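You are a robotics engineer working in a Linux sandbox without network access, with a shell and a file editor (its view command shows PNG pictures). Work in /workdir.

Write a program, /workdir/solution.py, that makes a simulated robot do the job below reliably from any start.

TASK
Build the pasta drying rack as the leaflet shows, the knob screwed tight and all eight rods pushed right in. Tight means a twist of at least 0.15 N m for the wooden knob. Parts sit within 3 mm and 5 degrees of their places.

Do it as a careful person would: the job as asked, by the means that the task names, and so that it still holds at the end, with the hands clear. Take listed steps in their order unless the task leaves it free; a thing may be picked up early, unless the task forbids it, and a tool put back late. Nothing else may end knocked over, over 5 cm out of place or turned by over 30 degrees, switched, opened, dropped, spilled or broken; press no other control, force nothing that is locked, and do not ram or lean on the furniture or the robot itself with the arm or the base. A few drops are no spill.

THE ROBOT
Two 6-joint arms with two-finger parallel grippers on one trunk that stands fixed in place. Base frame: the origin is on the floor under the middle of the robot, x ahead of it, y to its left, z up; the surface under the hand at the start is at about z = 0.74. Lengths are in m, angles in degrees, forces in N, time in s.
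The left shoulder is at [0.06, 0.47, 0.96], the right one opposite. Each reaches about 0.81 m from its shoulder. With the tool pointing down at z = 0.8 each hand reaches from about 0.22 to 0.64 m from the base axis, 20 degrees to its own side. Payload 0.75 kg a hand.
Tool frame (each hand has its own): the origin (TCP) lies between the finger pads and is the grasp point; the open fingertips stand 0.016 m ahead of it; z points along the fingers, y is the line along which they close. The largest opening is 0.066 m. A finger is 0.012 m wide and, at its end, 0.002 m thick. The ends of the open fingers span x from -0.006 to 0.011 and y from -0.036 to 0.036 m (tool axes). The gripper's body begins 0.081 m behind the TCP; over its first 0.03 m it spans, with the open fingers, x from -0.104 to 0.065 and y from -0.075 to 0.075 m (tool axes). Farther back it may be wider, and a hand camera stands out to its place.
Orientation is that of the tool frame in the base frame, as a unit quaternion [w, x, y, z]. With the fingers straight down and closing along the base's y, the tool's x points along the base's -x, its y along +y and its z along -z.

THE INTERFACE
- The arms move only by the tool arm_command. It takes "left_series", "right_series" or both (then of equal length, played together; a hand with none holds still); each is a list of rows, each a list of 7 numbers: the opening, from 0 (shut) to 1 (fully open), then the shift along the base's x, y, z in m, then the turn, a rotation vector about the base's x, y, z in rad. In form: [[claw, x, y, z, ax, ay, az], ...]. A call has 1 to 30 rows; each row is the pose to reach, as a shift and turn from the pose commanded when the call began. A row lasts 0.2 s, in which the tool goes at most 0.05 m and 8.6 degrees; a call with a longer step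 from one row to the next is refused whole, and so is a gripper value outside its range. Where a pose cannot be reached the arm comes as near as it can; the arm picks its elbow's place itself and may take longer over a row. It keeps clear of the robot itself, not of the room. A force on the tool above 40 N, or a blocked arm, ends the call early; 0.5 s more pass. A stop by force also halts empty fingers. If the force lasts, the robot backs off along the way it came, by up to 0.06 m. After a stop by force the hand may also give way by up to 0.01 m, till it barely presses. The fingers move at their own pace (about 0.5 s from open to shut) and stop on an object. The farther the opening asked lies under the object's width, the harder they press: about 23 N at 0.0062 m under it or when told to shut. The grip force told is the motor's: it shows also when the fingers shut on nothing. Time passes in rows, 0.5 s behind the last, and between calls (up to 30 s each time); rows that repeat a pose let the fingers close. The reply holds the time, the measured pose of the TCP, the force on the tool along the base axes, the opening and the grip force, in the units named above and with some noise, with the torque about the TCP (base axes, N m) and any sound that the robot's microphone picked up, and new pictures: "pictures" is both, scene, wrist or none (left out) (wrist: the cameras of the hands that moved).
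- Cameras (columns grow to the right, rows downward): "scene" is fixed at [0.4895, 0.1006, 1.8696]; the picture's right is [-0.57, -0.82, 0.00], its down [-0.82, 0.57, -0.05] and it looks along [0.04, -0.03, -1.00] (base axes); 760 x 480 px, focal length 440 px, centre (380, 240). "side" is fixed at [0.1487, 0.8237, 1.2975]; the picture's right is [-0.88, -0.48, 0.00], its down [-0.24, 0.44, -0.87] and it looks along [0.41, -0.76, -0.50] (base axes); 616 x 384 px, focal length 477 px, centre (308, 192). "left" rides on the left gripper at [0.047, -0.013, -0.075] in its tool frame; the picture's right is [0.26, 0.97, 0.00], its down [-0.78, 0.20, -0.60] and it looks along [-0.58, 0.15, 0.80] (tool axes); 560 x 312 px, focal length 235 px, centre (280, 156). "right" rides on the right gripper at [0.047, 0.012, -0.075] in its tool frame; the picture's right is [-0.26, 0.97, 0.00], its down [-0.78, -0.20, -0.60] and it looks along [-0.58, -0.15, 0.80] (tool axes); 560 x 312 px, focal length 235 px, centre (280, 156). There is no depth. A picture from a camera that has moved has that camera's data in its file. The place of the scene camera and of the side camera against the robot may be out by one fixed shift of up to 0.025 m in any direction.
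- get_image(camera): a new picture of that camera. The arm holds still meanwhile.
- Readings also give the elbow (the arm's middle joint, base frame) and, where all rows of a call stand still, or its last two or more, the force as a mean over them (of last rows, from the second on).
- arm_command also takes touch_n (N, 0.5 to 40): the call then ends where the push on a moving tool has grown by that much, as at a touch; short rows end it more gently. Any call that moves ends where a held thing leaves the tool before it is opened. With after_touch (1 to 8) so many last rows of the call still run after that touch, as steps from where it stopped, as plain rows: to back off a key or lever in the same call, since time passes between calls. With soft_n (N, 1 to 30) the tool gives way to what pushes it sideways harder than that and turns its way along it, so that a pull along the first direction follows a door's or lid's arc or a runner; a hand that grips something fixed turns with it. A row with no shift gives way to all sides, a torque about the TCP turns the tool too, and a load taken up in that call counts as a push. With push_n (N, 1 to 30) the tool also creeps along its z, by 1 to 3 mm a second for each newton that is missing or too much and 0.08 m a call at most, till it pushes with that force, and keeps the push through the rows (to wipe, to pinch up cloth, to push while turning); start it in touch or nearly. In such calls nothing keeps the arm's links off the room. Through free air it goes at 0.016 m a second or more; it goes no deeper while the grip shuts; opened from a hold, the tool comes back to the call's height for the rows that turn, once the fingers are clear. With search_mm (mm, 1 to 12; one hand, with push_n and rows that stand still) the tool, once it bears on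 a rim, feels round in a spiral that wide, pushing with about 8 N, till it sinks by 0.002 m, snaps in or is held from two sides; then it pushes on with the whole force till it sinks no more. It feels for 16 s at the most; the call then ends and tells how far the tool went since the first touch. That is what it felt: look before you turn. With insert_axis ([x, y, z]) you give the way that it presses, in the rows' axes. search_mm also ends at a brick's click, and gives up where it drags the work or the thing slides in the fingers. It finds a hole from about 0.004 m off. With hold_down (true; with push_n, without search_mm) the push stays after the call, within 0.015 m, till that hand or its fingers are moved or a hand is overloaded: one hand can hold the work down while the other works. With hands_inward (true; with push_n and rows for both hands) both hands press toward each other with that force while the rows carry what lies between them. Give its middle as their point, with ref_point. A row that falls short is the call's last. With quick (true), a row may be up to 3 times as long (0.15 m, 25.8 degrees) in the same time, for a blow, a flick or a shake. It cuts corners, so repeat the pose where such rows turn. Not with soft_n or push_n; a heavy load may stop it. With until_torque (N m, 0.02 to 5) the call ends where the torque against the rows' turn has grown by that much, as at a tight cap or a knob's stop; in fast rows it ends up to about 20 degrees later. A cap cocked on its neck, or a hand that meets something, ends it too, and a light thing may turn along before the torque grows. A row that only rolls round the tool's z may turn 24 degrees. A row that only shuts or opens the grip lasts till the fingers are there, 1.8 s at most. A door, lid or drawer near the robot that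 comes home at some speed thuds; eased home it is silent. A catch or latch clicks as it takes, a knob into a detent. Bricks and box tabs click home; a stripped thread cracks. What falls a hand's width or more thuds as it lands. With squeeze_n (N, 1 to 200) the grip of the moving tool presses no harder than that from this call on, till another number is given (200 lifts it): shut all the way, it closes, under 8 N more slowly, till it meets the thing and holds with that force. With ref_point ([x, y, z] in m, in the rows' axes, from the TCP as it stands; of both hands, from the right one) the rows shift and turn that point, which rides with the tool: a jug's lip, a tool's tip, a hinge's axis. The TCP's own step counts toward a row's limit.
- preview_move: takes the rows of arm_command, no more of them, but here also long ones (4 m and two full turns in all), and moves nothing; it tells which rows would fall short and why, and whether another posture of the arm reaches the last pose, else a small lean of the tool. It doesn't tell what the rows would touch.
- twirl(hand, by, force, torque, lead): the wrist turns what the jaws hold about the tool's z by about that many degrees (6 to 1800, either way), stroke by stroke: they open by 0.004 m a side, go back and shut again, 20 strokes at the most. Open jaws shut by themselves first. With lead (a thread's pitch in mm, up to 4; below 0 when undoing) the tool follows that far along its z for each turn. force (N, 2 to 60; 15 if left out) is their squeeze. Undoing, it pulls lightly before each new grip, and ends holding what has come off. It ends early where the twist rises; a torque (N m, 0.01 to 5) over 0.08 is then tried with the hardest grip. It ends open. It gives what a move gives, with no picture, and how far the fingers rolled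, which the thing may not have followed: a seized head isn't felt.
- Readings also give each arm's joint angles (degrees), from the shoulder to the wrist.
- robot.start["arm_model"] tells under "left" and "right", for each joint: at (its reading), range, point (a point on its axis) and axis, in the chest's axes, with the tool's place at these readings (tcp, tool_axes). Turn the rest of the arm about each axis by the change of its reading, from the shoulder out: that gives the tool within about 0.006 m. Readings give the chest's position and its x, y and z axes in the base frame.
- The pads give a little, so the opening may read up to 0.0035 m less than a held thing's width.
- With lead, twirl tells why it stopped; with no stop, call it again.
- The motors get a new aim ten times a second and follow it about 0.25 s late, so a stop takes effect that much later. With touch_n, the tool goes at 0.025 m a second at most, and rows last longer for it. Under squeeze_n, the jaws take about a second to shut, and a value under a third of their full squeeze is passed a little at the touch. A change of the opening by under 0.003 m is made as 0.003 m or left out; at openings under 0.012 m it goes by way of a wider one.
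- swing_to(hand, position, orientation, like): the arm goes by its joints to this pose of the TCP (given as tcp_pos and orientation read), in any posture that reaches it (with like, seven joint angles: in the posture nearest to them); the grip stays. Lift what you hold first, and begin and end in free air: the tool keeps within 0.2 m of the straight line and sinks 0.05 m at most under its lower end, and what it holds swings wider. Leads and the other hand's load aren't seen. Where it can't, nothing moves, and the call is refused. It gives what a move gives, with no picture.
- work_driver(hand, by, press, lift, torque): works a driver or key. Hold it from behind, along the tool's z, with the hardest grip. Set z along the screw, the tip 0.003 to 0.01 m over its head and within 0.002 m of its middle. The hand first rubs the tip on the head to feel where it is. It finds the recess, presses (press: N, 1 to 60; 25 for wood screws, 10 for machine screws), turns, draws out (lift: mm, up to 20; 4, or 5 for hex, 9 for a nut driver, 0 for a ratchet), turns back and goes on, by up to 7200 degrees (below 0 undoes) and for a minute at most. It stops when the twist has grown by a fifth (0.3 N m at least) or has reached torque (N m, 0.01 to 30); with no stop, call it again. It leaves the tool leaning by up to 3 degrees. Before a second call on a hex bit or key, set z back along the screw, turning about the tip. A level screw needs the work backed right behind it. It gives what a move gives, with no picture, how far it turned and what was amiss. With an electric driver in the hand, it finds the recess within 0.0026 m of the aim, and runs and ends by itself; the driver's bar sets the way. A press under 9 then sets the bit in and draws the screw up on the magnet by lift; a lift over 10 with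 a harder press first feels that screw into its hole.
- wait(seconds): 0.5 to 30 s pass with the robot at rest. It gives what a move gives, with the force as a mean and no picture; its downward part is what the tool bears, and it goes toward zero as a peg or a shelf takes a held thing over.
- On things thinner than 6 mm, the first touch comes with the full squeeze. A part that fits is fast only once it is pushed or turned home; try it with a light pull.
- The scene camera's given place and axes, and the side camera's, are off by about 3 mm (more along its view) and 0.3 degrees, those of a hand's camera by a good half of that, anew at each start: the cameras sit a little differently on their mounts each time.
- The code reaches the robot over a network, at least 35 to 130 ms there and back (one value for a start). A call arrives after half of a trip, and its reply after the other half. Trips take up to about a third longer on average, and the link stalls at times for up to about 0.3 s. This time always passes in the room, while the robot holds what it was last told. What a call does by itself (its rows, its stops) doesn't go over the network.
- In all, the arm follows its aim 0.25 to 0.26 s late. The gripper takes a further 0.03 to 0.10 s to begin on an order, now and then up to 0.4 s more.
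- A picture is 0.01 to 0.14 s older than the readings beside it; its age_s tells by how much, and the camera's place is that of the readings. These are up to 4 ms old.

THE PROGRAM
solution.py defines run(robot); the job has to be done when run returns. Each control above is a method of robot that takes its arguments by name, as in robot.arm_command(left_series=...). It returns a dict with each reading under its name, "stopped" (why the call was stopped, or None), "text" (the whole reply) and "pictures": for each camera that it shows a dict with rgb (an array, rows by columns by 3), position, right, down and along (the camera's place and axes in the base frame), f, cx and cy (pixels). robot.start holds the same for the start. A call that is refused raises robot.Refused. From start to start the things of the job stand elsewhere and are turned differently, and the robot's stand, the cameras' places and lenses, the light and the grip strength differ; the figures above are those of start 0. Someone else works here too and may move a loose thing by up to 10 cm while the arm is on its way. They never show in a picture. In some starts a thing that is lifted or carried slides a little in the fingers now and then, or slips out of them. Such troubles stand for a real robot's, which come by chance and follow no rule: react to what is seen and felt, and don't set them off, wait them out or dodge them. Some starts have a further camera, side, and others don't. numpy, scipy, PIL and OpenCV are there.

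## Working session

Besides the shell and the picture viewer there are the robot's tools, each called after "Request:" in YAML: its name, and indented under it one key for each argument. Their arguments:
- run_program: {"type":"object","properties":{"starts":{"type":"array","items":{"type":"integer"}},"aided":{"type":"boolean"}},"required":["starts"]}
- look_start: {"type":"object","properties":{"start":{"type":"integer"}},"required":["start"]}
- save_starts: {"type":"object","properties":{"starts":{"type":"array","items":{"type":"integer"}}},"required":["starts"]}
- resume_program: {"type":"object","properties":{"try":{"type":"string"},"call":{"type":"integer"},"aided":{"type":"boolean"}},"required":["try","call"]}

Start 0 reads:
time_s: 0.0
left_tcp_pos: [0.3278, 0.1323, 0.9951]
left_orientation: [-0.004, 0.0, 1.0, 0.004]
left_ft_force: [-0.4, 0.6, 0.0]
left_moment: [0.02, 0.01, -0.02]
left_opening: 0.066
left_gripper_force: 0.1
left_joint angles: [51.5, 15.3, 0.0, 82.2, 0.1, 83.3, 51.4]
left_elbow: [0.145, 0.363, 1.2338]
right_tcp_pos: [0.3678, -0.1992, 1.0185]
right_orientation: [-0.004, -0.001, 1.0, -0.003]
right_ft_force: [0.1, -0.2, -1.1]
right_moment: [-0.01, 0.02, 0.03]
right_opening: 0.066
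right_gripper_force: 0.0
right_joint angles: [41.3, 10.4, 0.0, 84.6, 0.1, 85.6, 41.1]
right_elbow: [0.145, -0.3961, 1.244]
chest position: [0.0001, -0.0001, 0.9599]
chest axes: [[1.0, 0.0004, 0.0], [-0.0004, 1.0, 0.0], [0.0, 0.0, 1.0]]
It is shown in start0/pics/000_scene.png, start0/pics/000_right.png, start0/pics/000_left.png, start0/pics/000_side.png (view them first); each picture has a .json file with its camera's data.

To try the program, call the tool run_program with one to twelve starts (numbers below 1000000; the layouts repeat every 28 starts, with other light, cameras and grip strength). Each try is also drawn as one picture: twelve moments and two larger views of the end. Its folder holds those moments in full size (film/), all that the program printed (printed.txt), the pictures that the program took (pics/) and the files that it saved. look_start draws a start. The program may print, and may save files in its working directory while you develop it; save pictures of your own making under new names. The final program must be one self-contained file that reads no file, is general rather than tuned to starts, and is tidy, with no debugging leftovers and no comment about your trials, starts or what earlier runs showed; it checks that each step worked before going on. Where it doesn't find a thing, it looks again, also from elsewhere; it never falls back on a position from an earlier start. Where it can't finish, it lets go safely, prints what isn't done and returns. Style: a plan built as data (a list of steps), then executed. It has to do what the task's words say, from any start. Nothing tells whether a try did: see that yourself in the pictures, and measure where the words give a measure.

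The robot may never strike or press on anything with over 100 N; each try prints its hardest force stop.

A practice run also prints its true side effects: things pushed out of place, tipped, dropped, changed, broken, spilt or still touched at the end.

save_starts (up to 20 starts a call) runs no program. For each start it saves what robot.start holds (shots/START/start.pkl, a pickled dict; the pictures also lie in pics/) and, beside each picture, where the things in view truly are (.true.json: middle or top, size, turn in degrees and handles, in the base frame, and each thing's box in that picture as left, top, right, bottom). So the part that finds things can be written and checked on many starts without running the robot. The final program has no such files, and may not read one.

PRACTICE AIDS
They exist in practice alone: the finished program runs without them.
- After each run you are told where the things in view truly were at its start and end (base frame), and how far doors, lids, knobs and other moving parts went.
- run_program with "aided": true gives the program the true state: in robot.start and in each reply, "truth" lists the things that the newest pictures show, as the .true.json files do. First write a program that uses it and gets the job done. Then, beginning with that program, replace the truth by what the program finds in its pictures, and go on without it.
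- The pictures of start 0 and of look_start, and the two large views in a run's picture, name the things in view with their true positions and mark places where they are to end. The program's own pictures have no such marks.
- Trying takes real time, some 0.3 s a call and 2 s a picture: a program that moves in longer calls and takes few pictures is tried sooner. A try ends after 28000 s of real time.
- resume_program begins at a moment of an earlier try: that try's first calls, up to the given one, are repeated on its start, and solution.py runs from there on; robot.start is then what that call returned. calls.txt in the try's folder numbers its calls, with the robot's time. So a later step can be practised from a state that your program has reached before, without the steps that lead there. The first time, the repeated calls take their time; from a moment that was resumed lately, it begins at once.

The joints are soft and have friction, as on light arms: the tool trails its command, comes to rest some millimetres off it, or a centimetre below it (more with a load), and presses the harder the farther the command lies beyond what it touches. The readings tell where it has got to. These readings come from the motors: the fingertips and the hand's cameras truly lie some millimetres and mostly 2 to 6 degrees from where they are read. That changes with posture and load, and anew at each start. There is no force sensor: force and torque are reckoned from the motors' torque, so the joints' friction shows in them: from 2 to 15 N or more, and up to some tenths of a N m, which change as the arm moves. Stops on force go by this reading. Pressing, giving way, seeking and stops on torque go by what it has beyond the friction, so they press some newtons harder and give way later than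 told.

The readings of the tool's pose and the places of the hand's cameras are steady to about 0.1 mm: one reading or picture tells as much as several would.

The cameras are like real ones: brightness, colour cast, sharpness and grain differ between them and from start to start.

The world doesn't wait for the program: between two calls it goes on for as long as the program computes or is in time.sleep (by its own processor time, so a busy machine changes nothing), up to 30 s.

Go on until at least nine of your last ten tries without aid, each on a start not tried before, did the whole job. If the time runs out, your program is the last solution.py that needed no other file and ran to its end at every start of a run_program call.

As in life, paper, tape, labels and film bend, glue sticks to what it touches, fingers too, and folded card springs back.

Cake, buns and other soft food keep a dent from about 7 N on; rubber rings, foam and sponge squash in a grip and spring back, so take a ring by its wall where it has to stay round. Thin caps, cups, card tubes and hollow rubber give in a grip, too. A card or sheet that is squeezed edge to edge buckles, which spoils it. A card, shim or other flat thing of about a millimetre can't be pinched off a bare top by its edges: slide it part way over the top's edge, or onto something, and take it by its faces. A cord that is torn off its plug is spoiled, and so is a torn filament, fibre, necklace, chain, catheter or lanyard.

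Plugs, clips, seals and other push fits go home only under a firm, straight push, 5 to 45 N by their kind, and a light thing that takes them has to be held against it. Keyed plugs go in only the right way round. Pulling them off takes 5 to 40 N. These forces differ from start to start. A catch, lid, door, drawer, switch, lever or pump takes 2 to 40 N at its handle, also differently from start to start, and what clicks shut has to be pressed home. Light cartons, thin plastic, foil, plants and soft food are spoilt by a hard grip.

```bash
cd /workdir && ls -laR . | head -50 && cat start0/pics/*.json; nproc; free -g; python3 -c "import cv2, scipy, numpy; print(cv2.__version__, scipy.__version__, numpy.__version__)"; python3 --version
```

```text
.:
total 16
drwxr-xr-x  4 agent agent 4096 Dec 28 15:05 .
drwxr-xr-x 22 root  root  4096 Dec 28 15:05 ..
drwxr-xr-x  2 agent agent 4096 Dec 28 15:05 pics
drwxr-xr-x  3 agent agent 4096 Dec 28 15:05 start0

./pics:
total 8
drwxr-xr-x 2 agent agent 4096 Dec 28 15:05 .
drwxr-xr-x 4 agent agent 4096 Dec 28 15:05 ..

./start0:
total 12
drwxr-xr-x 3 agent agent 4096 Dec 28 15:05 .
drwxr-xr-x 4 agent agent 4096 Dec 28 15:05 ..
drwxr-xr-x 2 agent agent 4096 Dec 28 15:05 pics

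./start0/pics:
total 1508
drwxr-xr-x 2 agent agent   4096 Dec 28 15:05 .
drwxr-xr-x 3 agent agent   4096 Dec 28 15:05 ..
-rw-r--r-- 1 agent agent    196 Jan  1  1970 000_left.json
-rw-r--r-- 1 agent agent 217152 Jan  1  1970 000_left.png
-rw-r--r-- 1 agent agent    201 Jan  1  1970 000_right.json
-rw-r--r-- 1 agent agent 308342 Jan  1  1970 000_right.png
-rw-r--r-- 1 agent agent    197 Jan  1  1970 000_scene.json
-rw-r--r-- 1 agent agent 595134 Jan  1  1970 000_scene.png
-rw-r--r-- 1 agent agent    198 Jan  1  1970 000_side.json
-rw-r--r-- 1 agent agent 386568 Jan  1  1970 000_side.png
{"position": [0.2815, 0.1193, 1.0702], "right": [-0.2552, 0.9668, 0.0111], "down": [0.7823, 0.1997, 0.59], "along": [0.5682, 0.1592, -0.8073], "f": 235.0, "cx": 280.0, "cy": 156.0, "age_s": 0.048}{"position": [0.3207, -0.1865, 1.0949], "right": [0.2541, 0.9671, -0.0083], "down": [0.7822, -0.2003, 0.5899], "along": [0.5689, -0.1565, -0.8073], "f": 235.0, "cx": 280.0, "cy": 156.0, "age_s": 0.025}{"position": [0.4895, 0.1006, 1.8696], "right": [-0.5726, -0.8199, 0.0], "down": [-0.819, 0.572, -0.0458], "along": [0.0376, -0.0262, -0.9989], "f": 440.2, "cx": 380.0, "cy": 240.0, "age_s": 0.051}{"position": [0.1487, 0.8237, 1.2975], "right": [-0.8784, -0.4778, 0.0], "down": [-0.2386, 0.4386, -0.8664], "along": [0.414, -0.7611, -0.4993], "f": 476.9, "cx": 308.0, "cy": 192.0, "age_s": 0.087}2
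               total        used        free      shared  buff/cache   available
Mem:               3           0           3           0           0           3
Swap:              0           0           0
4.12.0 1.16.1 2.3.5
Python 3.13.15
```

View /workdir/start0/pics/000_scene.png

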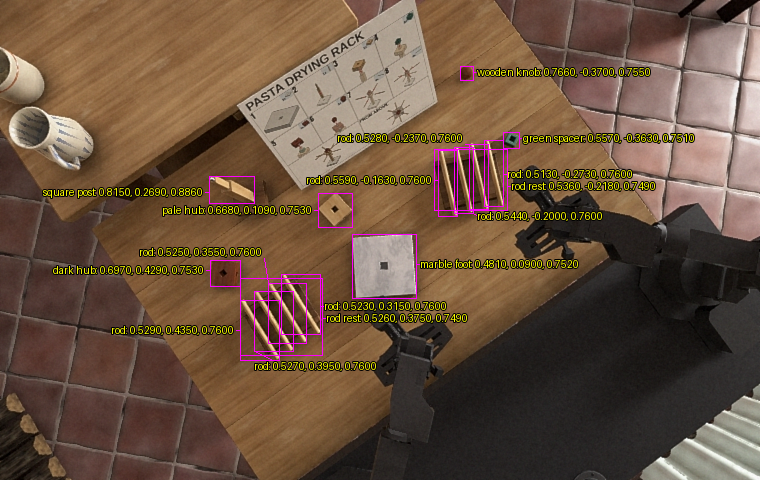

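View /workdir/start0/pics/000_right.png

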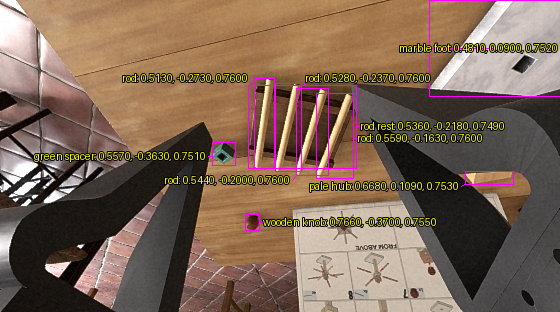

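View /workdir/start0/pics/000_left.png

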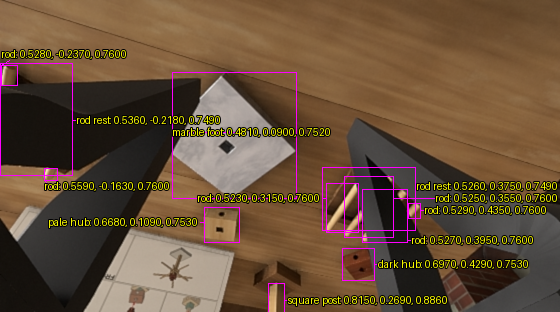

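View /workdir/start0/pics/000_side.png

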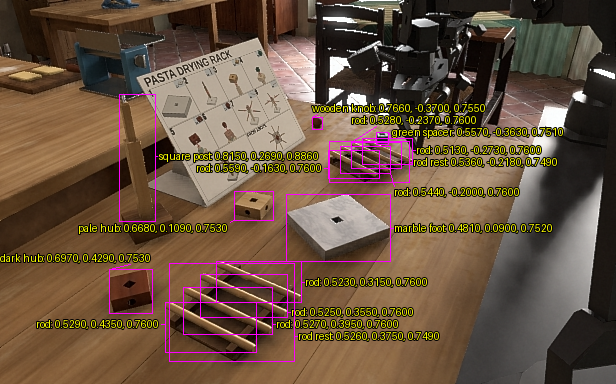

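Request:
save_starts:
  starts: [0,1,2,3,4,5,6,7,8,9,10,11,12,13]

```text
shots/0: start.pkl, pics/000_scene.true.json, pics/000_right.true.json, pics/000_left.true.json, pics/000_side.true.json
shots/1: start.pkl, pics/000_scene.true.json, pics/000_right.true.json, pics/000_left.true.json, pics/000_side.true.json
shots/2: start.pkl, pics/000_scene.true.json, pics/000_right.true.json, pics/000_left.true.json, pics/000_side.true.json
shots/3: start.pkl, pics/000_scene.true.json, pics/000_right.true.json, pics/000_left.true.json, pics/000_side.true.json
shots/4: start.pkl, pics/000_scene.true.json, pics/000_right.true.json, pics/000_left.true.json, pics/000_side.true.json
shots/5: start.pkl, pics/000_scene.true.json, pics/000_right.true.json, pics/000_left.true.json, pics/000_side.true.json
shots/6: start.pkl, pics/000_scene.true.json, pics/000_right.true.json, pics/000_left.true.json, pics/000_side.true.json
shots/7: start.pkl, pics/000_scene.true.json, pics/000_right.true.json, pics/000_left.true.json, pics/000_side.true.json
shots/8: start.pkl, pics/000_scene.true.json, pics/000_right.true.json, pics/000_left.true.json, pics/000_side.true.json
shots/9: start.pkl, pics/000_scene.true.json, pics/000_right.true.json, pics/000_left.true.json, pics/000_side.true.json
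shots/10: start.pkl, pics/000_scene.true.json, pics/000_right.true.json, pics/000_left.true.json, pics/000_side.true.json
shots/11: start.pkl, pics/000_scene.true.json, pics/000_right.true.json, pics/000_left.true.json, pics/000_side.true.json
shots/12: start.pkl, pics/000_scene.true.json, pics/000_right.true.json, pics/000_left.true.json, pics/000_side.true.json
shots/13: start.pkl, pics/000_scene.true.json, pics/000_right.true.json, pics/000_left.true.json, pics/000_side.true.json
```

Request:
look_start:
  start: 1

```text
time_s: 0.0
left_tcp_pos: [0.2834, 0.0615, 1.0458]
left_orientation: [-0.002, 0.0, 1.0, 0.006]
left_ft_force: [0.0, -0.5, 0.6]
left_moment: [-0.05, 0.0, -0.05]
left_opening: 0.066
left_gripper_force: 0.0
left_joint angles: [61.3, 22.5, 0.0, 61.5, 0.0, 96.7, 61.3]
left_elbow: [0.1421, 0.3211, 1.2141]
right_tcp_pos: [0.383, -0.2354, 1.008]
right_orientation: [-0.003, -0.001, 1.0, -0.004]
right_ft_force: [-0.1, 0.0, 0.3]
right_moment: [0.0, 0.03, 0.0]
right_opening: 0.066
right_gripper_force: 0.1
right_joint angles: [36.0, 8.6, 0.0, 89.1, 0.0, 82.9, 35.8]
right_elbow: [0.1442, -0.409, 1.248]
chest position: [0.0001, 0.0001, 0.9599]
chest axes: [[1.0, 0.0, 0.0], [0.0, 1.0, 0.0], [0.0, 0.0, 1.0]]
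pictures: runs/002_start1/pics/000_scene.png, runs/002_start1/pics/000_right.png, runs/002_start1/pics/000_left.png, runs/002_start1/pics/000_side.png
```

```bash
cd /workdir && ls; ls shots/0 shots/0/pics; cat shots/0/pics/000_scene.true.json; python3 -c "
import pickle
s=pickle.load(open('shots/0/start.pkl','rb'))
for k,v in s.items():
    if k!='pictures': print(k,':',v)
print(s['pictures']['left'].keys())
"
```

```text
pics
runs
shots
start0
shots/0:
pics
start.pkl

shots/0/pics:
000_left.json
000_left.png
000_left.true.json
000_right.json
000_right.png
000_right.true.json
000_scene.json
000_scene.png
000_scene.true.json
000_side.json
000_side.png
000_side.true.json
{"time_s": 0.0, "things": [{"name": "marble foot", "centre": [0.481, 0.09, 0.752], "size": [0.15, 0.15, 0.024], "yaw": 59.0, "tilt": 0, "foot_top_z": [0.74, 0.764], "box": [352, 234, 416, 298]}, {"name": "square post", "centre": [0.815, 0.269, 0.886], "size": [0.024, 0.024, 0.27], "yaw": -117.0, "tilt": 0, "foot_top_z": [0.751, 1.021], "box": [209, 176, 254, 203]}, {"name": "pale hub", "centre": [0.668, 0.109, 0.753], "size": [0.06, 0.06, 0.026], "yaw": -173.0, "tilt": 0, "foot_top_z": [0.74, 0.766], "box": [318, 193, 352, 227]}, {"name": "green spacer", "centre": [0.557, -0.363, 0.751], "size": [0.028, 0.028, 0.022], "yaw": 119.0, "tilt": 0, "foot_top_z": [0.74, 0.762], "box": [503, 132, 519, 148]}, {"name": "dark hub", "centre": [0.697, 0.429, 0.753], "size": [0.06, 0.06, 0.026], "yaw": -40.0, "tilt": 0, "foot_top_z": [0.74, 0.766], "box": [210, 260, 240, 286]}, {"name": "rod", "centre": [0.529, 0.435, 0.76], "size": [0.012, 0.012, 0.17], "yaw": -93.0, "tilt": 90, "foot_top_z": [0.754, 0.766], "box": [240, 300, 279, 360]}, {"name": "rod", "centre": [0.527, 0.395, 0.76], "size": [0.012, 0.012, 0.17], "yaw":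 -93.0, "tilt": 90, "foot_top_z": [0.754, 0.766], "box": [254, 291, 293, 351]}, {"name": "rod", "centre": [0.525, 0.355, 0.76], "size": [0.012, 0.012, 0.17], "yaw": -93.0, "tilt": 90, "foot_top_z": [0.754, 0.766], "box": [268, 283, 306, 343]}, {"name": "rod", "centre": [0.523, 0.315, 0.76], "size": [0.012, 0.012, 0.17], "yaw": -93.0, "tilt": 90, "foot_top_z": [0.754, 0.766], "box": [281, 274, 320, 334]}, {"name": "rod", "centre": [0.559, -0.163, 0.76], "size": [0.012, 0.012, 0.17], "yaw": -113.0, "tilt": 90, "foot_top_z": [0.754, 0.766], "box": [438, 150, 457, 216]}, {"name": "rod", "centre": [0.544, -0.2, 0.76], "size": [0.012, 0.012, 0.17], "yaw": -113.0, "tilt": 90, "foot_top_z": [0.754, 0.766], "box": [454, 147, 473, 213]}, {"name": "rod", "centre": [0.528, -0.237, 0.76], "size": [0.012, 0.012, 0.17], "yaw": -113.0, "tilt": 90, "foot_top_z": [0.754, 0.766], "box": [469, 144, 488, 209]}, {"name": "rod", "centre": [0.513, -0.273, 0.76], "size": [0.012, 0.012, 0.17], "yaw": -113.0, "tilt": 90, "foot_top_z": [0.754, 0.766], "box": [484, 140, 503, 206]}, {"name": "wooden knob", "centre": [0.766, -0.37, 0.755], "size": [0.032, 0.032, 0.031], "yaw": -179.0, "tilt": 0, "foot_top_z": [0.74, 0.771], "box": [460, 66, 473, 80]}, {"name": "rod rest", "centre": [0.536, -0.218, 0.749], "size": [0.16, 0.13, 0.019], "yaw": -113.0, "tilt": 0, "foot_top_z": [0.74, 0.759], "box": [434, 149, 507, 210]}, {"name": "rod rest", "centre": [0.526, 0.375, 0.749], "size": [0.16, 0.13, 0.019], "yaw": -93.0, "tilt": 0, "foot_top_z": [0.74, 0.759], "box": [240, 278, 322, 355]}]}stopped : None
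text : time_s: 0.0
left_tcp_pos: [0.3278, 0.1323, 0.9951]
left_orientation: [-0.004, 0.0, 1.0, 0.004]
left_ft_force: [-0.4, 0.6, 0.0]
left_moment: [0.02, 0.01, -0.02]
left_opening: 0.066
left_gripper_force: 0.1
left_joint angles: [51.5, 15.3, 0.0, 82.2, 0.1, 83.3, 51.4]
left_elbow: [0.145, 0.363, 1.2338]
right_tcp_pos: [0.3678, -0.1992, 1.0185]
right_orientation: [-0.004, -0.001, 1.0, -0.003]
right_ft_force: [0.1, -0.2, -1.1]
right_moment: [-0.01, 0.02, 0.03]
right_opening: 0.066
right_gripper_force: 0.0
right_joint angles: [41.3, 10.4, 0.0, 84.6, 0.1, 85.6, 41.1]
right_elbow: [0.145, -0.3961, 1.244]
chest position: [0.0001, -0.0001, 0.9599]
chest axes: [[1.0, 0.0004, 0.0], [-0.0004, 1.0, 0.0], [0.0, 0.0, 1.0]]
time_s : 0.0
left_tcp_pos : [0.3278, 0.1323, 0.9951]
left_orientation : [-0.004, 0.0, 1.0, 0.004]
left_ft_force : [-0.4, 0.6, 0.0]
left_moment : [0.02, 0.01, -0.02]
left_opening : 0.066
left_gripper_force : 0.1
left_joint angles : [51.5, 15.3, 0.0, 82.2, 0.1, 83.3, 51.4]
left_elbow : [0.145, 0.363, 1.2338]
right_tcp_pos : [0.3678, -0.1992, 1.0185]
right_orientation : [-0.004, -0.001, 1.0, -0.003]
right_ft_force : [0.1, -0.2, -1.1]
right_moment : [-0.01, 0.02, 0.03]
right_opening : 0.066
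right_gripper_force : 0.0
right_joint angles : [41.3, 10.4, 0.0, 84.6, 0.1, 85.6, 41.1]
right_elbow : [0.145, -0.3961, 1.244]
chest position : [0.0001, -0.0001, 0.9599]
chest axes : [[1.0, 0.0004, 0.0], [-0.0004, 1.0, 0.0], [0.0, 0.0, 1.0]]
arm_model : {'left': {'at': [51.53, 15.26, 0.0, 82.22, 0.11, 83.29, 51.44], 'range': [[-175.0, 175.0], [-104.0, 70.0], [0.0, 0.0], [2.0, 178.0], [-175.0, 175.0], [-105.0, 126.0], [-175.0, 175.0]], 'point': [[0.06, 0.47, -0.0481], [0.06, 0.47, 0.0], [0.06, 0.47, 0.0], [0.1449, 0.3632, 0.2737], [0.2682, 0.2079, 0.2477], [0.3299, 0.1303, 0.2347], [0.3289, 0.1313, 0.1299]], 'axis': [[0.0, 0.0, -1.0], [0.783, 0.6221, 0.0], [0.0, 0.0, 0.0], [0.783, 0.6221, 0.0], [-0.6168, 0.7763, 0.1302], [0.7828, 0.6223, -0.0019], [0.0099, -0.0094, 0.9999]], 'slides': [False, False, False, False, False, False, False], 'tcp': [0.328, 0.1322, 0.035], 'tool_axes': [[-1.0, 0.0006, 0.0091], [0.0007, 1.0, 0.0094], [-0.0091, 0.0094, -0.9999]]}, 'right': {'at': [41.27, 10.42, 0.0, 84.55, 0.14, 85.6, 41.09], 'range': [[-175.0, 175.0], [-104.0, 70.0], [0.0, 0.0], [2.0, 178.0], [-175.0, 175.0], [-105.0, 126.0], [-175.0, 175.0]], 'point': [[0.06, -0.47, -0.048], [0.06, -0.47, 0.0], [0.06, -0.47, 0.0], [0.1448, -0.3956, 0.2843], [0.2946, -0.2641, 0.2669], [0.3694, -0.1984, 0.2582], [0.3685, -0.1989, 0.1535]], 'axis': [[0.0, 0.0, 1.0], [-0.6596, 0.7516, 0.0], [0.0, 0.0, 0.0], [-0.6596, 0.7516, 0.0], [0.7488, 0.6571, -0.0868], [-0.6595, 0.7517, 0.0024], [-0.0092, -0.0049, -0.9999]], 'slides': [False, False, False, False, False, False, False], 'tcp': [0.3677, -0.1994, 0.0585], 'tool_axes': [[-1.0, -0.0022, 0.0084], [-0.0022, 1.0, -0.0049], [-0.0084, -0.0049, -1.0]]}}
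dict_keys(['position', 'right', 'down', 'along', 'f', 'cx', 'cy', 'age_s', 'rgb'])
```

Request:
save_starts:
  starts: [14,15,16,17,18,19,20,21,22,23,24,25,26,27]

```text
shots/14: start.pkl, pics/000_scene.true.json, pics/000_right.true.json, pics/000_left.true.json, pics/000_side.true.json
shots/15: start.pkl, pics/000_scene.true.json, pics/000_right.true.json, pics/000_left.true.json, pics/000_side.true.json
shots/16: start.pkl, pics/000_scene.true.json, pics/000_right.true.json, pics/000_left.true.json, pics/000_side.true.json
shots/17: start.pkl, pics/000_scene.true.json, pics/000_right.true.json, pics/000_left.true.json, pics/000_side.true.json
shots/18: start.pkl, pics/000_scene.true.json, pics/000_right.true.json, pics/000_left.true.json, pics/000_side.true.json
shots/19: start.pkl, pics/000_scene.true.json, pics/000_right.true.json, pics/000_left.true.json, pics/000_side.true.json
shots/20: start.pkl, pics/000_scene.true.json, pics/000_right.true.json, pics/000_left.true.json, pics/000_side.true.json
shots/21: start.pkl, pics/000_scene.true.json, pics/000_right.true.json, pics/000_left.true.json, pics/000_side.true.json
shots/22: start.pkl, pics/000_scene.true.json, pics/000_right.true.json, pics/000_left.true.json, pics/000_side.true.json
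shots/23: start.pkl, pics/000_scene.true.json, pics/000_right.true.json, pics/000_left.true.json, pics/000_side.true.json
shots/24: start.pkl, pics/000_scene.true.json, pics/000_right.true.json, pics/000_left.true.json, pics/000_side.true.json
shots/25: start.pkl, pics/000_scene.true.json, pics/000_right.true.json, pics/000_left.true.json, pics/000_side.true.json
shots/26: start.pkl, pics/000_scene.true.json, pics/000_right.true.json, pics/000_left.true.json, pics/000_side.true.json
shots/27: start.pkl, pics/000_scene.true.json, pics/000_right.true.json, pics/000_left.true.json, pics/000_side.true.json
```

View /workdir/runs/002_start1/pics/000_scene.png

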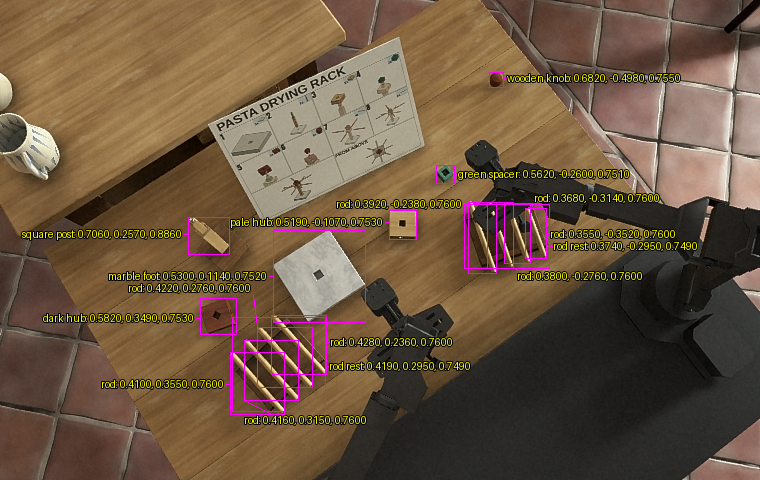

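```bash
cd /workdir && mkdir -p dev && cat > dev/tab.py <<'E'
import json,glob,pickle
import numpy as np
for s in range(28):
    T={}
    for f in glob.glob(f'shots/{s}/pics/*.true.json'):
        for t in json.load(open(f))['things']:
            T[(t['name'],tuple(t['centre']))]=t
    st=pickle.load(open(f'shots/{s}/start.pkl','rb'))
    print(s,list(st['pictures']), np.round(st['pictures']['scene']['position'],2), sum(k[0]=='rod' for k in T))
    print('   ','; '.join(f"{k[0]} {k[1][0]:.2f},{k[1][1]:.2f} {t['yaw']:.0f}" for k,t in sorted(T.items()) if k[0]!='rod'))
    print('   ',set((k[0],tuple(t['size']),k[1][2]) for k,t in T.items()) if s in (0,5) else '')
E
python3 dev/tab.py | grep -v '^ *$'; python3 - <<'E'
import json,glob
S=set()
for f in glob.glob('/workdir/shots/*/pics/*.true.json'):
    for t in json.load(open(f))['things']:
        S.add((t['name'],tuple(t['size']),t['centre'][2],t['tilt']))
for s in sorted(S): print(s)
E
```

```text
0 ['scene', 'right', 'left', 'side'] [0.49 0.1  1.87] 8
    dark hub 0.70,0.43 -40; green spacer 0.56,-0.36 119; marble foot 0.48,0.09 59; pale hub 0.67,0.11 -173; rod rest 0.53,0.38 -93; rod rest 0.54,-0.22 -113; square post 0.81,0.27 -117; wooden knob 0.77,-0.37 -179
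    {('rod rest', (0.16, 0.13, 0.019), 0.749), ('square post', (0.024, 0.024, 0.27), 0.886), ('green spacer', (0.028, 0.028, 0.022), 0.751), ('dark hub', (0.06, 0.06, 0.026), 0.753), ('rod', (0.012, 0.012, 0.17), 0.76), ('wooden knob', (0.032, 0.032, 0.031), 0.755), ('pale hub', (0.06, 0.06, 0.026), 0.753), ('marble foot', (0.15, 0.15, 0.024), 0.752)}
1 ['scene', 'right', 'left', 'side'] [0.26 0.14 2.22] 8
    dark hub 0.58,0.35 -105; green spacer 0.56,-0.26 4; marble foot 0.53,0.11 89; pale hub 0.52,-0.11 54; rod rest 0.37,-0.29 -108; rod rest 0.42,0.29 -81; square post 0.71,0.26 -73; wooden knob 0.68,-0.50 -16
2 ['scene', 'right', 'left', 'side'] [0.24 0.32 1.8 ] 8
    dark hub 0.52,0.42 -30; green spacer 0.64,-0.37 167; marble foot 0.38,0.10 90; pale hub 0.54,0.07 116; rod rest 0.44,0.27 -94; rod rest 0.47,-0.24 -103; square post 0.79,0.27 -80; wooden knob 0.77,-0.32 -101
3 ['scene', 'right', 'left', 'side'] [0.38 0.11 1.95] 8
    dark hub 0.46,0.45 -73; green spacer 0.41,-0.16 -121; marble foot 0.56,0.00 44; pale hub 0.50,-0.16 -96; rod rest 0.39,0.25 -92; rod rest 0.54,-0.33 -80; square post 0.64,0.24 -85; wooden knob 0.70,-0.50 122
4 ['scene', 'right', 'left', 'side'] [0.24 0.14 1.76] 8
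    dark hub 0.67,0.16 -64; green spacer 0.55,-0.33 -60; marble foot 0.53,-0.01 7; pale hub 0.61,-0.23 36; rod rest 0.42,-0.24 -85; rod rest 0.46,0.22 -92; square post 0.64,0.30 -91; wooden knob 0.52,-0.53 -64
5 ['scene', 'right', 'left', 'side'] [ 0.66 -0.09  1.82] 8
    dark hub 0.74,0.31 -80; green spacer 0.51,-0.14 25; marble foot 0.55,0.02 53; pale hub 0.41,-0.19 80; rod rest 0.55,0.25 -67; rod rest 0.61,-0.28 -98; square post 0.77,0.15 -97; wooden knob 0.71,-0.45 -102
    {('rod rest', (0.16, 0.13, 0.019), 0.749), ('square post', (0.024, 0.024, 0.27), 0.886), ('green spacer', (0.028, 0.028, 0.022), 0.751), ('dark hub', (0.06, 0.06, 0.026), 0.753), ('rod', (0.012, 0.012, 0.17), 0.76), ('wooden knob', (0.032, 0.032, 0.031), 0.755), ('pale hub', (0.06, 0.06, 0.026), 0.753), ('marble foot', (0.15, 0.15, 0.024), 0.752)}
6 ['scene', 'right', 'left', 'side'] [0.08 0.1  2.21] 8
    dark hub 0.66,0.35 -95; green spacer 0.59,-0.17 148; marble foot 0.38,-0.11 -178; pale hub 0.63,-0.41 89; rod rest 0.36,0.13 -76; rod rest 0.46,-0.32 -97; square post 0.67,0.24 -117; wooden knob 0.68,-0.48 134
7 ['scene', 'right', 'left', 'side'] [0.25 0.28 1.84] 8
    dark hub 0.70,0.55 -33; green spacer 0.46,-0.05 23; marble foot 0.59,0.16 70; pale hub 0.60,-0.05 156; rod rest 0.41,-0.23 -115; rod rest 0.46,0.38 -58; square post 0.66,0.32 -90; wooden knob 0.66,-0.16 -69
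8 ['scene', 'right', 'left', 'side'] [0.26 0.34 1.83] 8
    dark hub 0.66,0.52 111; green spacer 0.61,-0.32 -69; marble foot 0.53,0.16 -106; pale hub 0.58,-0.17 -24; rod rest 0.39,-0.18 -78; rod rest 0.49,0.38 -87; square post 0.67,0.39 -95; wooden knob 0.67,-0.30 126
9 ['scene', 'right', 'left', 'side'] [0.24 0.18 1.81] 8
    dark hub 0.68,0.15 -96; green spacer 0.68,-0.22 -105; marble foot 0.45,-0.05 102; pale hub 0.65,-0.09 31; post holder 0.56,0.15 -54; rod rest 0.44,-0.26 -69; square post 0.56,0.15 -54; wooden knob 0.65,-0.43 -55
10 ['scene', 'right', 'left', 'side'] [0.21 0.07 1.77] 8
    dark hub 0.58,0.18 166; green spacer 0.63,-0.10 -174; marble foot 0.51,0.00 2; pale hub 0.53,-0.14 9; rod rest 0.41,0.28 -91; rod rest 0.48,-0.33 -94; square post 0.72,0.16 -76; wooden knob 0.63,-0.37 -165
11 ['scene', 'right', 'left', 'side'] [ 0.28 -0.1   1.85] 8
    dark hub 0.71,0.37 5; green spacer 0.62,-0.24 -130; marble foot 0.58,0.04 50; pale hub 0.63,-0.15 22; rod rest 0.42,-0.28 -94; rod rest 0.48,0.28 -117; square post 0.72,0.27 -78; wooden knob 0.50,-0.44 60
12 ['scene', 'right', 'left', 'side'] [0.28 0.13 1.82] 8
    dark hub 0.75,0.39 27; green spacer 0.54,-0.16 -163; marble foot 0.48,0.05 140; pale hub 0.65,-0.35 96; rod rest 0.50,-0.33 -79; rod rest 0.57,0.27 -103; square post 0.72,0.18 -83; wooden knob 0.73,-0.38 42
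13 ['scene', 'right', 'left', 'side'] [0.27 0.5  1.8 ] 8
    dark hub 0.50,0.58 45; green spacer 0.42,-0.22 12; marble foot 0.53,0.17 12; pale hub 0.62,-0.02 86; rod rest 0.43,0.39 -73; rod rest 0.46,-0.04 -63; square post 0.66,0.48 -119; wooden knob 0.74,-0.19 -109
14 ['scene', 'right', 'left', 'side'] [ 0.21 -0.01  1.88] 8
    dark hub 0.63,0.38 22; green spacer 0.77,-0.40 -157; marble foot 0.48,0.01 47; pale hub 0.58,-0.17 -136; rod rest 0.39,-0.22 -76; rod rest 0.42,0.31 -58; square post 0.65,0.18 -82; wooden knob 0.62,-0.27 -94
15 ['scene', 'right', 'left', 'side'] [0.29 0.07 1.82] 8
    dark hub 0.56,0.08 70; green spacer 0.40,-0.06 -132; marble foot 0.61,-0.10 25; pale hub 0.48,-0.48 90; rod rest 0.39,0.30 -98; rod rest 0.42,-0.32 -98; square post 0.69,0.27 -88; wooden knob 0.57,-0.47 167
16 ['scene', 'right', 'left', 'side'] [0.66 0.05 1.8 ] 8
    dark hub 0.61,0.21 159; green spacer 0.57,-0.07 160; marble foot 0.45,0.12 -176; pale hub 0.52,-0.16 -179; rod rest 0.37,-0.21 -82; rod rest 0.38,0.37 -118; square post 0.67,0.37 -112; wooden knob 0.72,-0.23 179
17 ['scene', 'right', 'left', 'side'] [0.67 0.   1.87] 8
    dark hub 0.76,0.41 -125; green spacer 0.76,-0.41 -179; marble foot 0.53,0.08 148; pale hub 0.48,-0.08 88; rod rest 0.47,-0.27 -126; rod rest 0.50,0.34 -89; square post 0.77,0.23 -63; wooden knob 0.69,-0.37 -85
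18 ['scene', 'right', 'left', 'side'] [0.27 0.13 1.85] 8
    dark hub 0.54,0.16 46; green spacer 0.66,-0.33 -4; marble foot 0.53,-0.02 21; pale hub 0.78,-0.37 -133; rod rest 0.45,0.34 -101; rod rest 0.45,-0.27 -98; square post 0.64,0.30 -89; wooden knob 0.44,-0.40 -66
19 ['scene', 'right', 'left', 'side'] [0.19 0.09 1.9 ] 8
    dark hub 0.49,0.48 -96; green spacer 0.58,-0.10 108; marble foot 0.44,-0.04 20; pale hub 0.55,-0.47 135; rod rest 0.37,0.30 -95; rod rest 0.42,-0.29 -103; square post 0.69,0.27 -56; wooden knob 0.65,-0.47 132
20 ['scene', 'right', 'left', 'side'] [0.06 0.3  2.29] 8
    dark hub 0.77,0.53 119; green spacer 0.43,-0.04 -24; marble foot 0.59,0.07 126; pale hub 0.38,0.04 38; rod rest 0.45,0.33 -105; square post 0.69,0.38 -83; wooden knob 0.67,-0.32 -82
21 ['scene', 'right', 'left', 'side'] [0.14 0.33 2.12] 8
    dark hub 0.69,0.34 -12; green spacer 0.55,-0.51 -32; marble foot 0.45,0.03 100; pale hub 0.61,0.03 -100; rod rest 0.42,0.24 -86; rod rest 0.56,-0.24 -79; square post 0.66,0.23 -106; wooden knob 0.62,-0.53 140
22 ['scene', 'right', 'left', 'side'] [ 0.51 -0.19  1.88] 8
    dark hub 0.44,0.16 -155; green spacer 0.51,-0.44 -67; marble foot 0.40,-0.04 -22; pale hub 0.65,-0.37 -170; rod rest 0.44,-0.29 -70; rod rest 0.45,0.30 -87; square post 0.66,0.27 -65; wooden knob 0.75,-0.42 118
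23 ['scene', 'right', 'left', 'side'] [0.29 0.13 1.8 ] 8
    dark hub 0.64,0.05 122; green spacer 0.55,-0.19 98; marble foot 0.45,0.01 103; pale hub 0.68,-0.14 -133; rod rest 0.38,-0.19 -110; rod rest 0.48,0.33 -118; square post 0.65,0.29 -78; wooden knob 0.60,-0.35 19
24 ['scene', 'right', 'left', 'side'] [0.24 0.13 1.79] 8
    dark hub 0.43,0.14 -133; green spacer 0.69,-0.35 89; marble foot 0.51,-0.05 -21; pale hub 0.58,-0.32 83; rod rest 0.40,-0.27 -82; rod rest 0.45,0.32 -80; square post 0.67,0.25 -81; wooden knob 0.49,-0.42 -115
25 ['scene', 'right', 'left', 'side'] [ 0.3  -0.08  1.83] 8
    dark hub 0.66,0.27 -88; green spacer 0.65,-0.15 -2; marble foot 0.47,-0.09 90; pale hub 0.70,-0.38 150; post holder 0.52,0.13 -101; rod rest 0.41,-0.30 -107; square post 0.52,0.13 -101; wooden knob 0.51,-0.45 -35
26 ['scene', 'right', 'left', 'side'] [ 0.57 -0.23  1.88] 8
    dark hub 0.78,0.40 -60; green spacer 0.57,-0.12 68; marble foot 0.41,0.03 -73; pale hub 0.62,0.01 111; rod rest 0.41,0.26 -97; rod rest 0.47,-0.26 -82; square post 0.68,0.24 -55; wooden knob 0.49,-0.48 171
27 ['scene', 'right', 'left', 'side'] [0.18 0.21 1.86] 8
    dark hub 0.46,0.15 94; green spacer 0.64,-0.12 -7; marble foot 0.51,-0.01 -157; pale hub 0.52,-0.22 -57; rod rest 0.36,-0.23 -68; rod rest 0.46,0.33 -65; square post 0.69,0.25 -97; wooden knob 0.72,-0.42 68
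('dark hub', (0.06, 0.06, 0.026), 0.753, 0)
('green spacer', (0.028, 0.028, 0.022), 0.751, 0)
('marble foot', (0.15, 0.15, 0.024), 0.752, 0)
('pale hub', (0.06, 0.06, 0.026), 0.753, 0)
('post holder', (0.08, 0.08, 0.03), 0.755, 0)
('rod', (0.012, 0.012, 0.17), 0.76, 90)
('rod rest', (0.16, 0.13, 0.019), 0.749, 0)
('square post', (0.024, 0.024, 0.27), 0.886, 0)
('wooden knob', (0.032, 0.032, 0.031), 0.755, 0)
```

```bash
cd /workdir && python3 - <<'E'
from PIL import Image
im=Image.new('RGB',(760*2,480*3))
for i,s in enumerate([2,6,9,13,20,25]):
    im.paste(Image.open(f'shots/{s}/pics/000_scene.png'),((i%2)*760,(i//2)*480))
im.save('pics/m1.png')
a=Image.open('shots/0/pics/000_side.png').crop((100,20,400,270)).resize((1200,1000),Image.LANCZOS); a.save('pics/m2.png')
E
```

```text
(no output)
```

View /workdir/pics/m1.png

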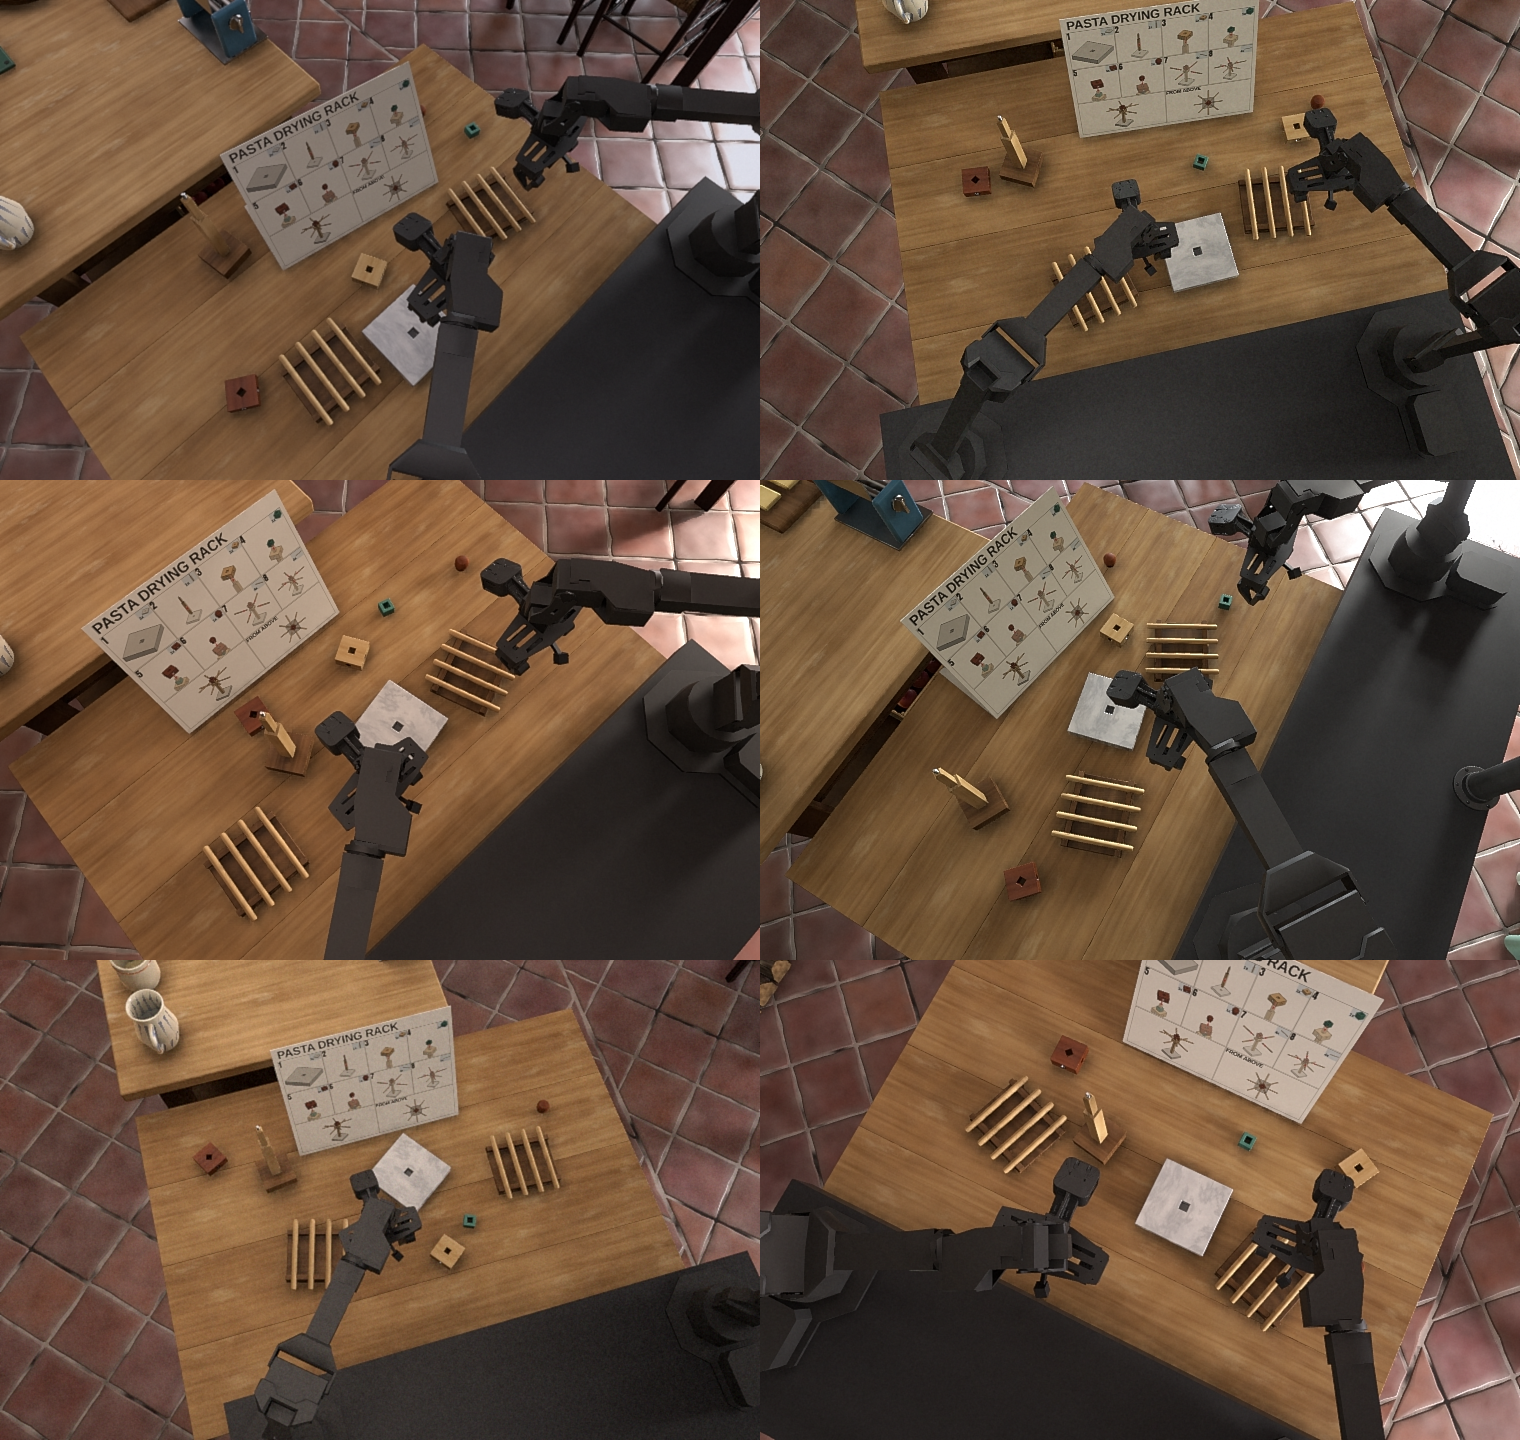

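View /workdir/pics/m2.png

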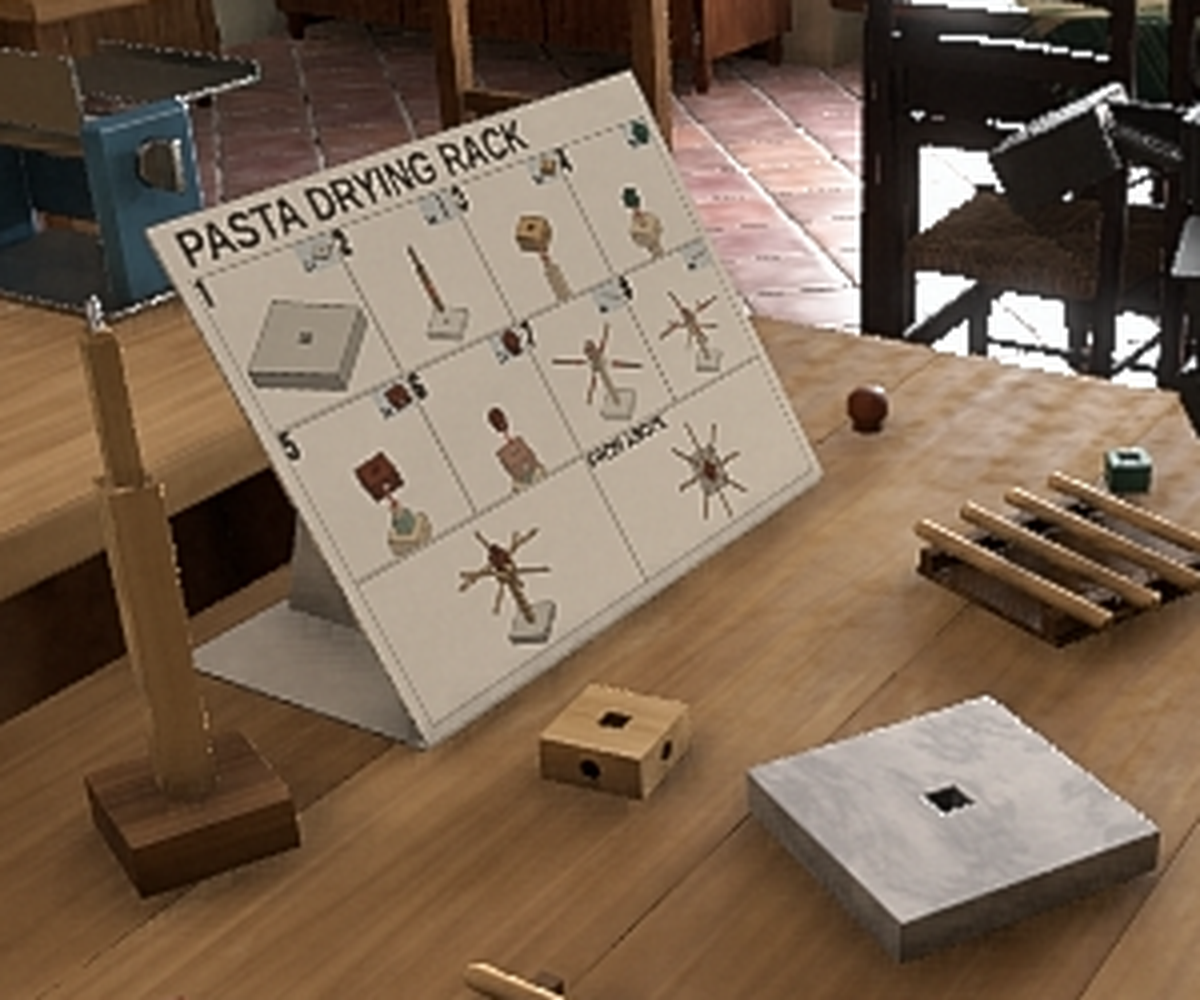

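```bash
cd /workdir
python3 - <<'E'
import pickle,numpy as np
from scipy.spatial.transform import Rotation as Ro
np.set_printoptions(precision=3,suppress=True,linewidth=200)
for s in range(0,28,2):
    st=pickle.load(open(f'shots/{s}/start.pkl','rb'))
    out=[]
    for h in ('left','right'):
        q=st[h+'_orientation'];R=Ro.from_quat(q[1:]+q[:1]).as_matrix();p=np.array(st[h+'_tcp_pos']);c=st['pictures'][h]
        out+= [R.T@(np.array(c['position'])-p),R.T@np.array(c['along']),c['f']]
    print(s,*out,c['rgb'].shape,st['pictures']['scene']['f'],st['pictures']['scene']['rgb'].shape,st['arm_model']['left']['point'][1],st['chest position'],np.array(st['pictures']['side']['position']))
print(st['pictures']['left']['position'],st['pictures']['left']['along'])
E
```

```text
0 [ 0.047 -0.012 -0.075] [-0.575  0.153  0.804] 235.0 [ 0.048  0.012 -0.076] [-0.575 -0.153  0.804] 235.0 (312, 560, 3) 440.2 (480, 760, 3) [0.06, 0.47, 0.0] [0.0001, -0.0001, 0.9599] [0.149 0.824 1.298]
2 [ 0.047 -0.013 -0.075] [-0.577  0.151  0.803] 235.0 [ 0.047  0.013 -0.076] [-0.576 -0.155  0.803] 235.0 (312, 560, 3) 506.5 (480, 760, 3) [0.06, 0.47, 0.0] [-0.0001, 0.0, 0.96] [0.038 0.837 1.185]
4 [ 0.047 -0.012 -0.075] [-0.575  0.155  0.803] 235.0 [ 0.048  0.013 -0.076] [-0.576 -0.151  0.803] 235.0 (312, 560, 3) 501.7 (480, 760, 3) [0.06, 0.47, 0.0] [-0.0, 0.0003, 0.9601] [ 0.14  -0.954  1.051]
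6 [ 0.047 -0.013 -0.075] [-0.577  0.152  0.803] 235.0 [ 0.047  0.013 -0.076] [-0.577 -0.153  0.802] 235.0 (312, 560, 3) 659.4 (480, 760, 3) [0.06, 0.47, 0.0] [-0.0001, -0.0001, 0.9601] [ 0.171 -0.974  1.19 ]
8 [ 0.047 -0.012 -0.075] [-0.576  0.152  0.803] 235.0 [ 0.047  0.013 -0.076] [-0.578 -0.155  0.801] 235.0 (312, 560, 3) 453.4 (480, 760, 3) [0.06, 0.47, 0.0] [-0.0002, -0.0, 0.96] [ 0.207 -0.784  1.178]
10 [ 0.047 -0.012 -0.075] [-0.576  0.151  0.804] 235.0 [ 0.047  0.012 -0.076] [-0.577 -0.155  0.802] 235.0 (312, 560, 3) 659.4 (480, 760, 3) [0.06, 0.47, 0.0] [0.0002, -0.0, 0.9601] [0.319 0.814 1.162]
12 [ 0.047 -0.013 -0.075] [-0.576  0.152  0.803] 235.0 [ 0.047  0.013 -0.076] [-0.575 -0.153  0.804] 235.0 (312, 560, 3) 576.9 (480, 760, 3) [0.06, 0.47, 0.0] [-0.0, 0.0001, 0.96] [-0.027 -1.115  1.218]
14 [ 0.047 -0.012 -0.075] [-0.575  0.153  0.804] 235.0 [ 0.048  0.012 -0.076] [-0.575 -0.151  0.804] 235.0 (312, 560, 3) 525.0 (480, 760, 3) [0.06, 0.47, 0.0] [0.0002, 0.0002, 0.9601] [0.043 0.872 1.102]
16 [ 0.047 -0.013 -0.075] [-0.577  0.153  0.803] 235.0 [ 0.047  0.013 -0.076] [-0.577 -0.153  0.802] 235.0 (312, 560, 3) 453.8 (480, 760, 3) [0.06, 0.47, 0.0] [-0.0001, -0.0, 0.9601] [0.264 0.922 1.241]
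18 [ 0.047 -0.013 -0.075] [-0.577  0.154  0.802] 235.0 [ 0.048  0.012 -0.077] [-0.576 -0.152  0.803] 235.0 (312, 560, 3) 617.3 (480, 760, 3) [0.06, 0.47, 0.0] [-0.0001, 0.0001, 0.96] [0.293 0.863 1.278]
20 [ 0.047 -0.012 -0.075] [-0.576  0.154  0.803] 235.0 [ 0.047  0.013 -0.076] [-0.576 -0.151  0.803] 235.0 (312, 560, 3) 659.4 (480, 760, 3) [0.06, 0.47, 0.0] [0.0, 0.0001, 0.96] [0.148 0.978 1.158]
22 [ 0.047 -0.013 -0.075] [-0.577  0.152  0.803] 235.0 [ 0.046  0.013 -0.077] [-0.577 -0.153  0.803] 235.0 (312, 560, 3) 393.5 (480, 760, 3) [0.06, 0.47, 0.0] [-0.0, 0.0, 0.96] [0.09  0.835 1.116]
24 [ 0.047 -0.013 -0.075] [-0.577  0.154  0.802] 235.0 [ 0.047  0.013 -0.077] [-0.578 -0.152  0.802] 235.0 (312, 560, 3) 475.9 (480, 760, 3) [0.06, 0.47, 0.0] [0.0001, 0.0001, 0.96] [ 0.13  -1.206  1.156]
26 [ 0.047 -0.012 -0.075] [-0.576  0.154  0.803] 235.0 [ 0.047  0.012 -0.076] [-0.577 -0.154  0.802] 235.0 (312, 560, 3) 486.8 (480, 760, 3) [0.06, 0.47, 0.0] [0.0002, -0.0001, 0.96] [0.051 0.834 1.078]
[0.224 0.089 1.137] [ 0.571  0.159 -0.805]
```

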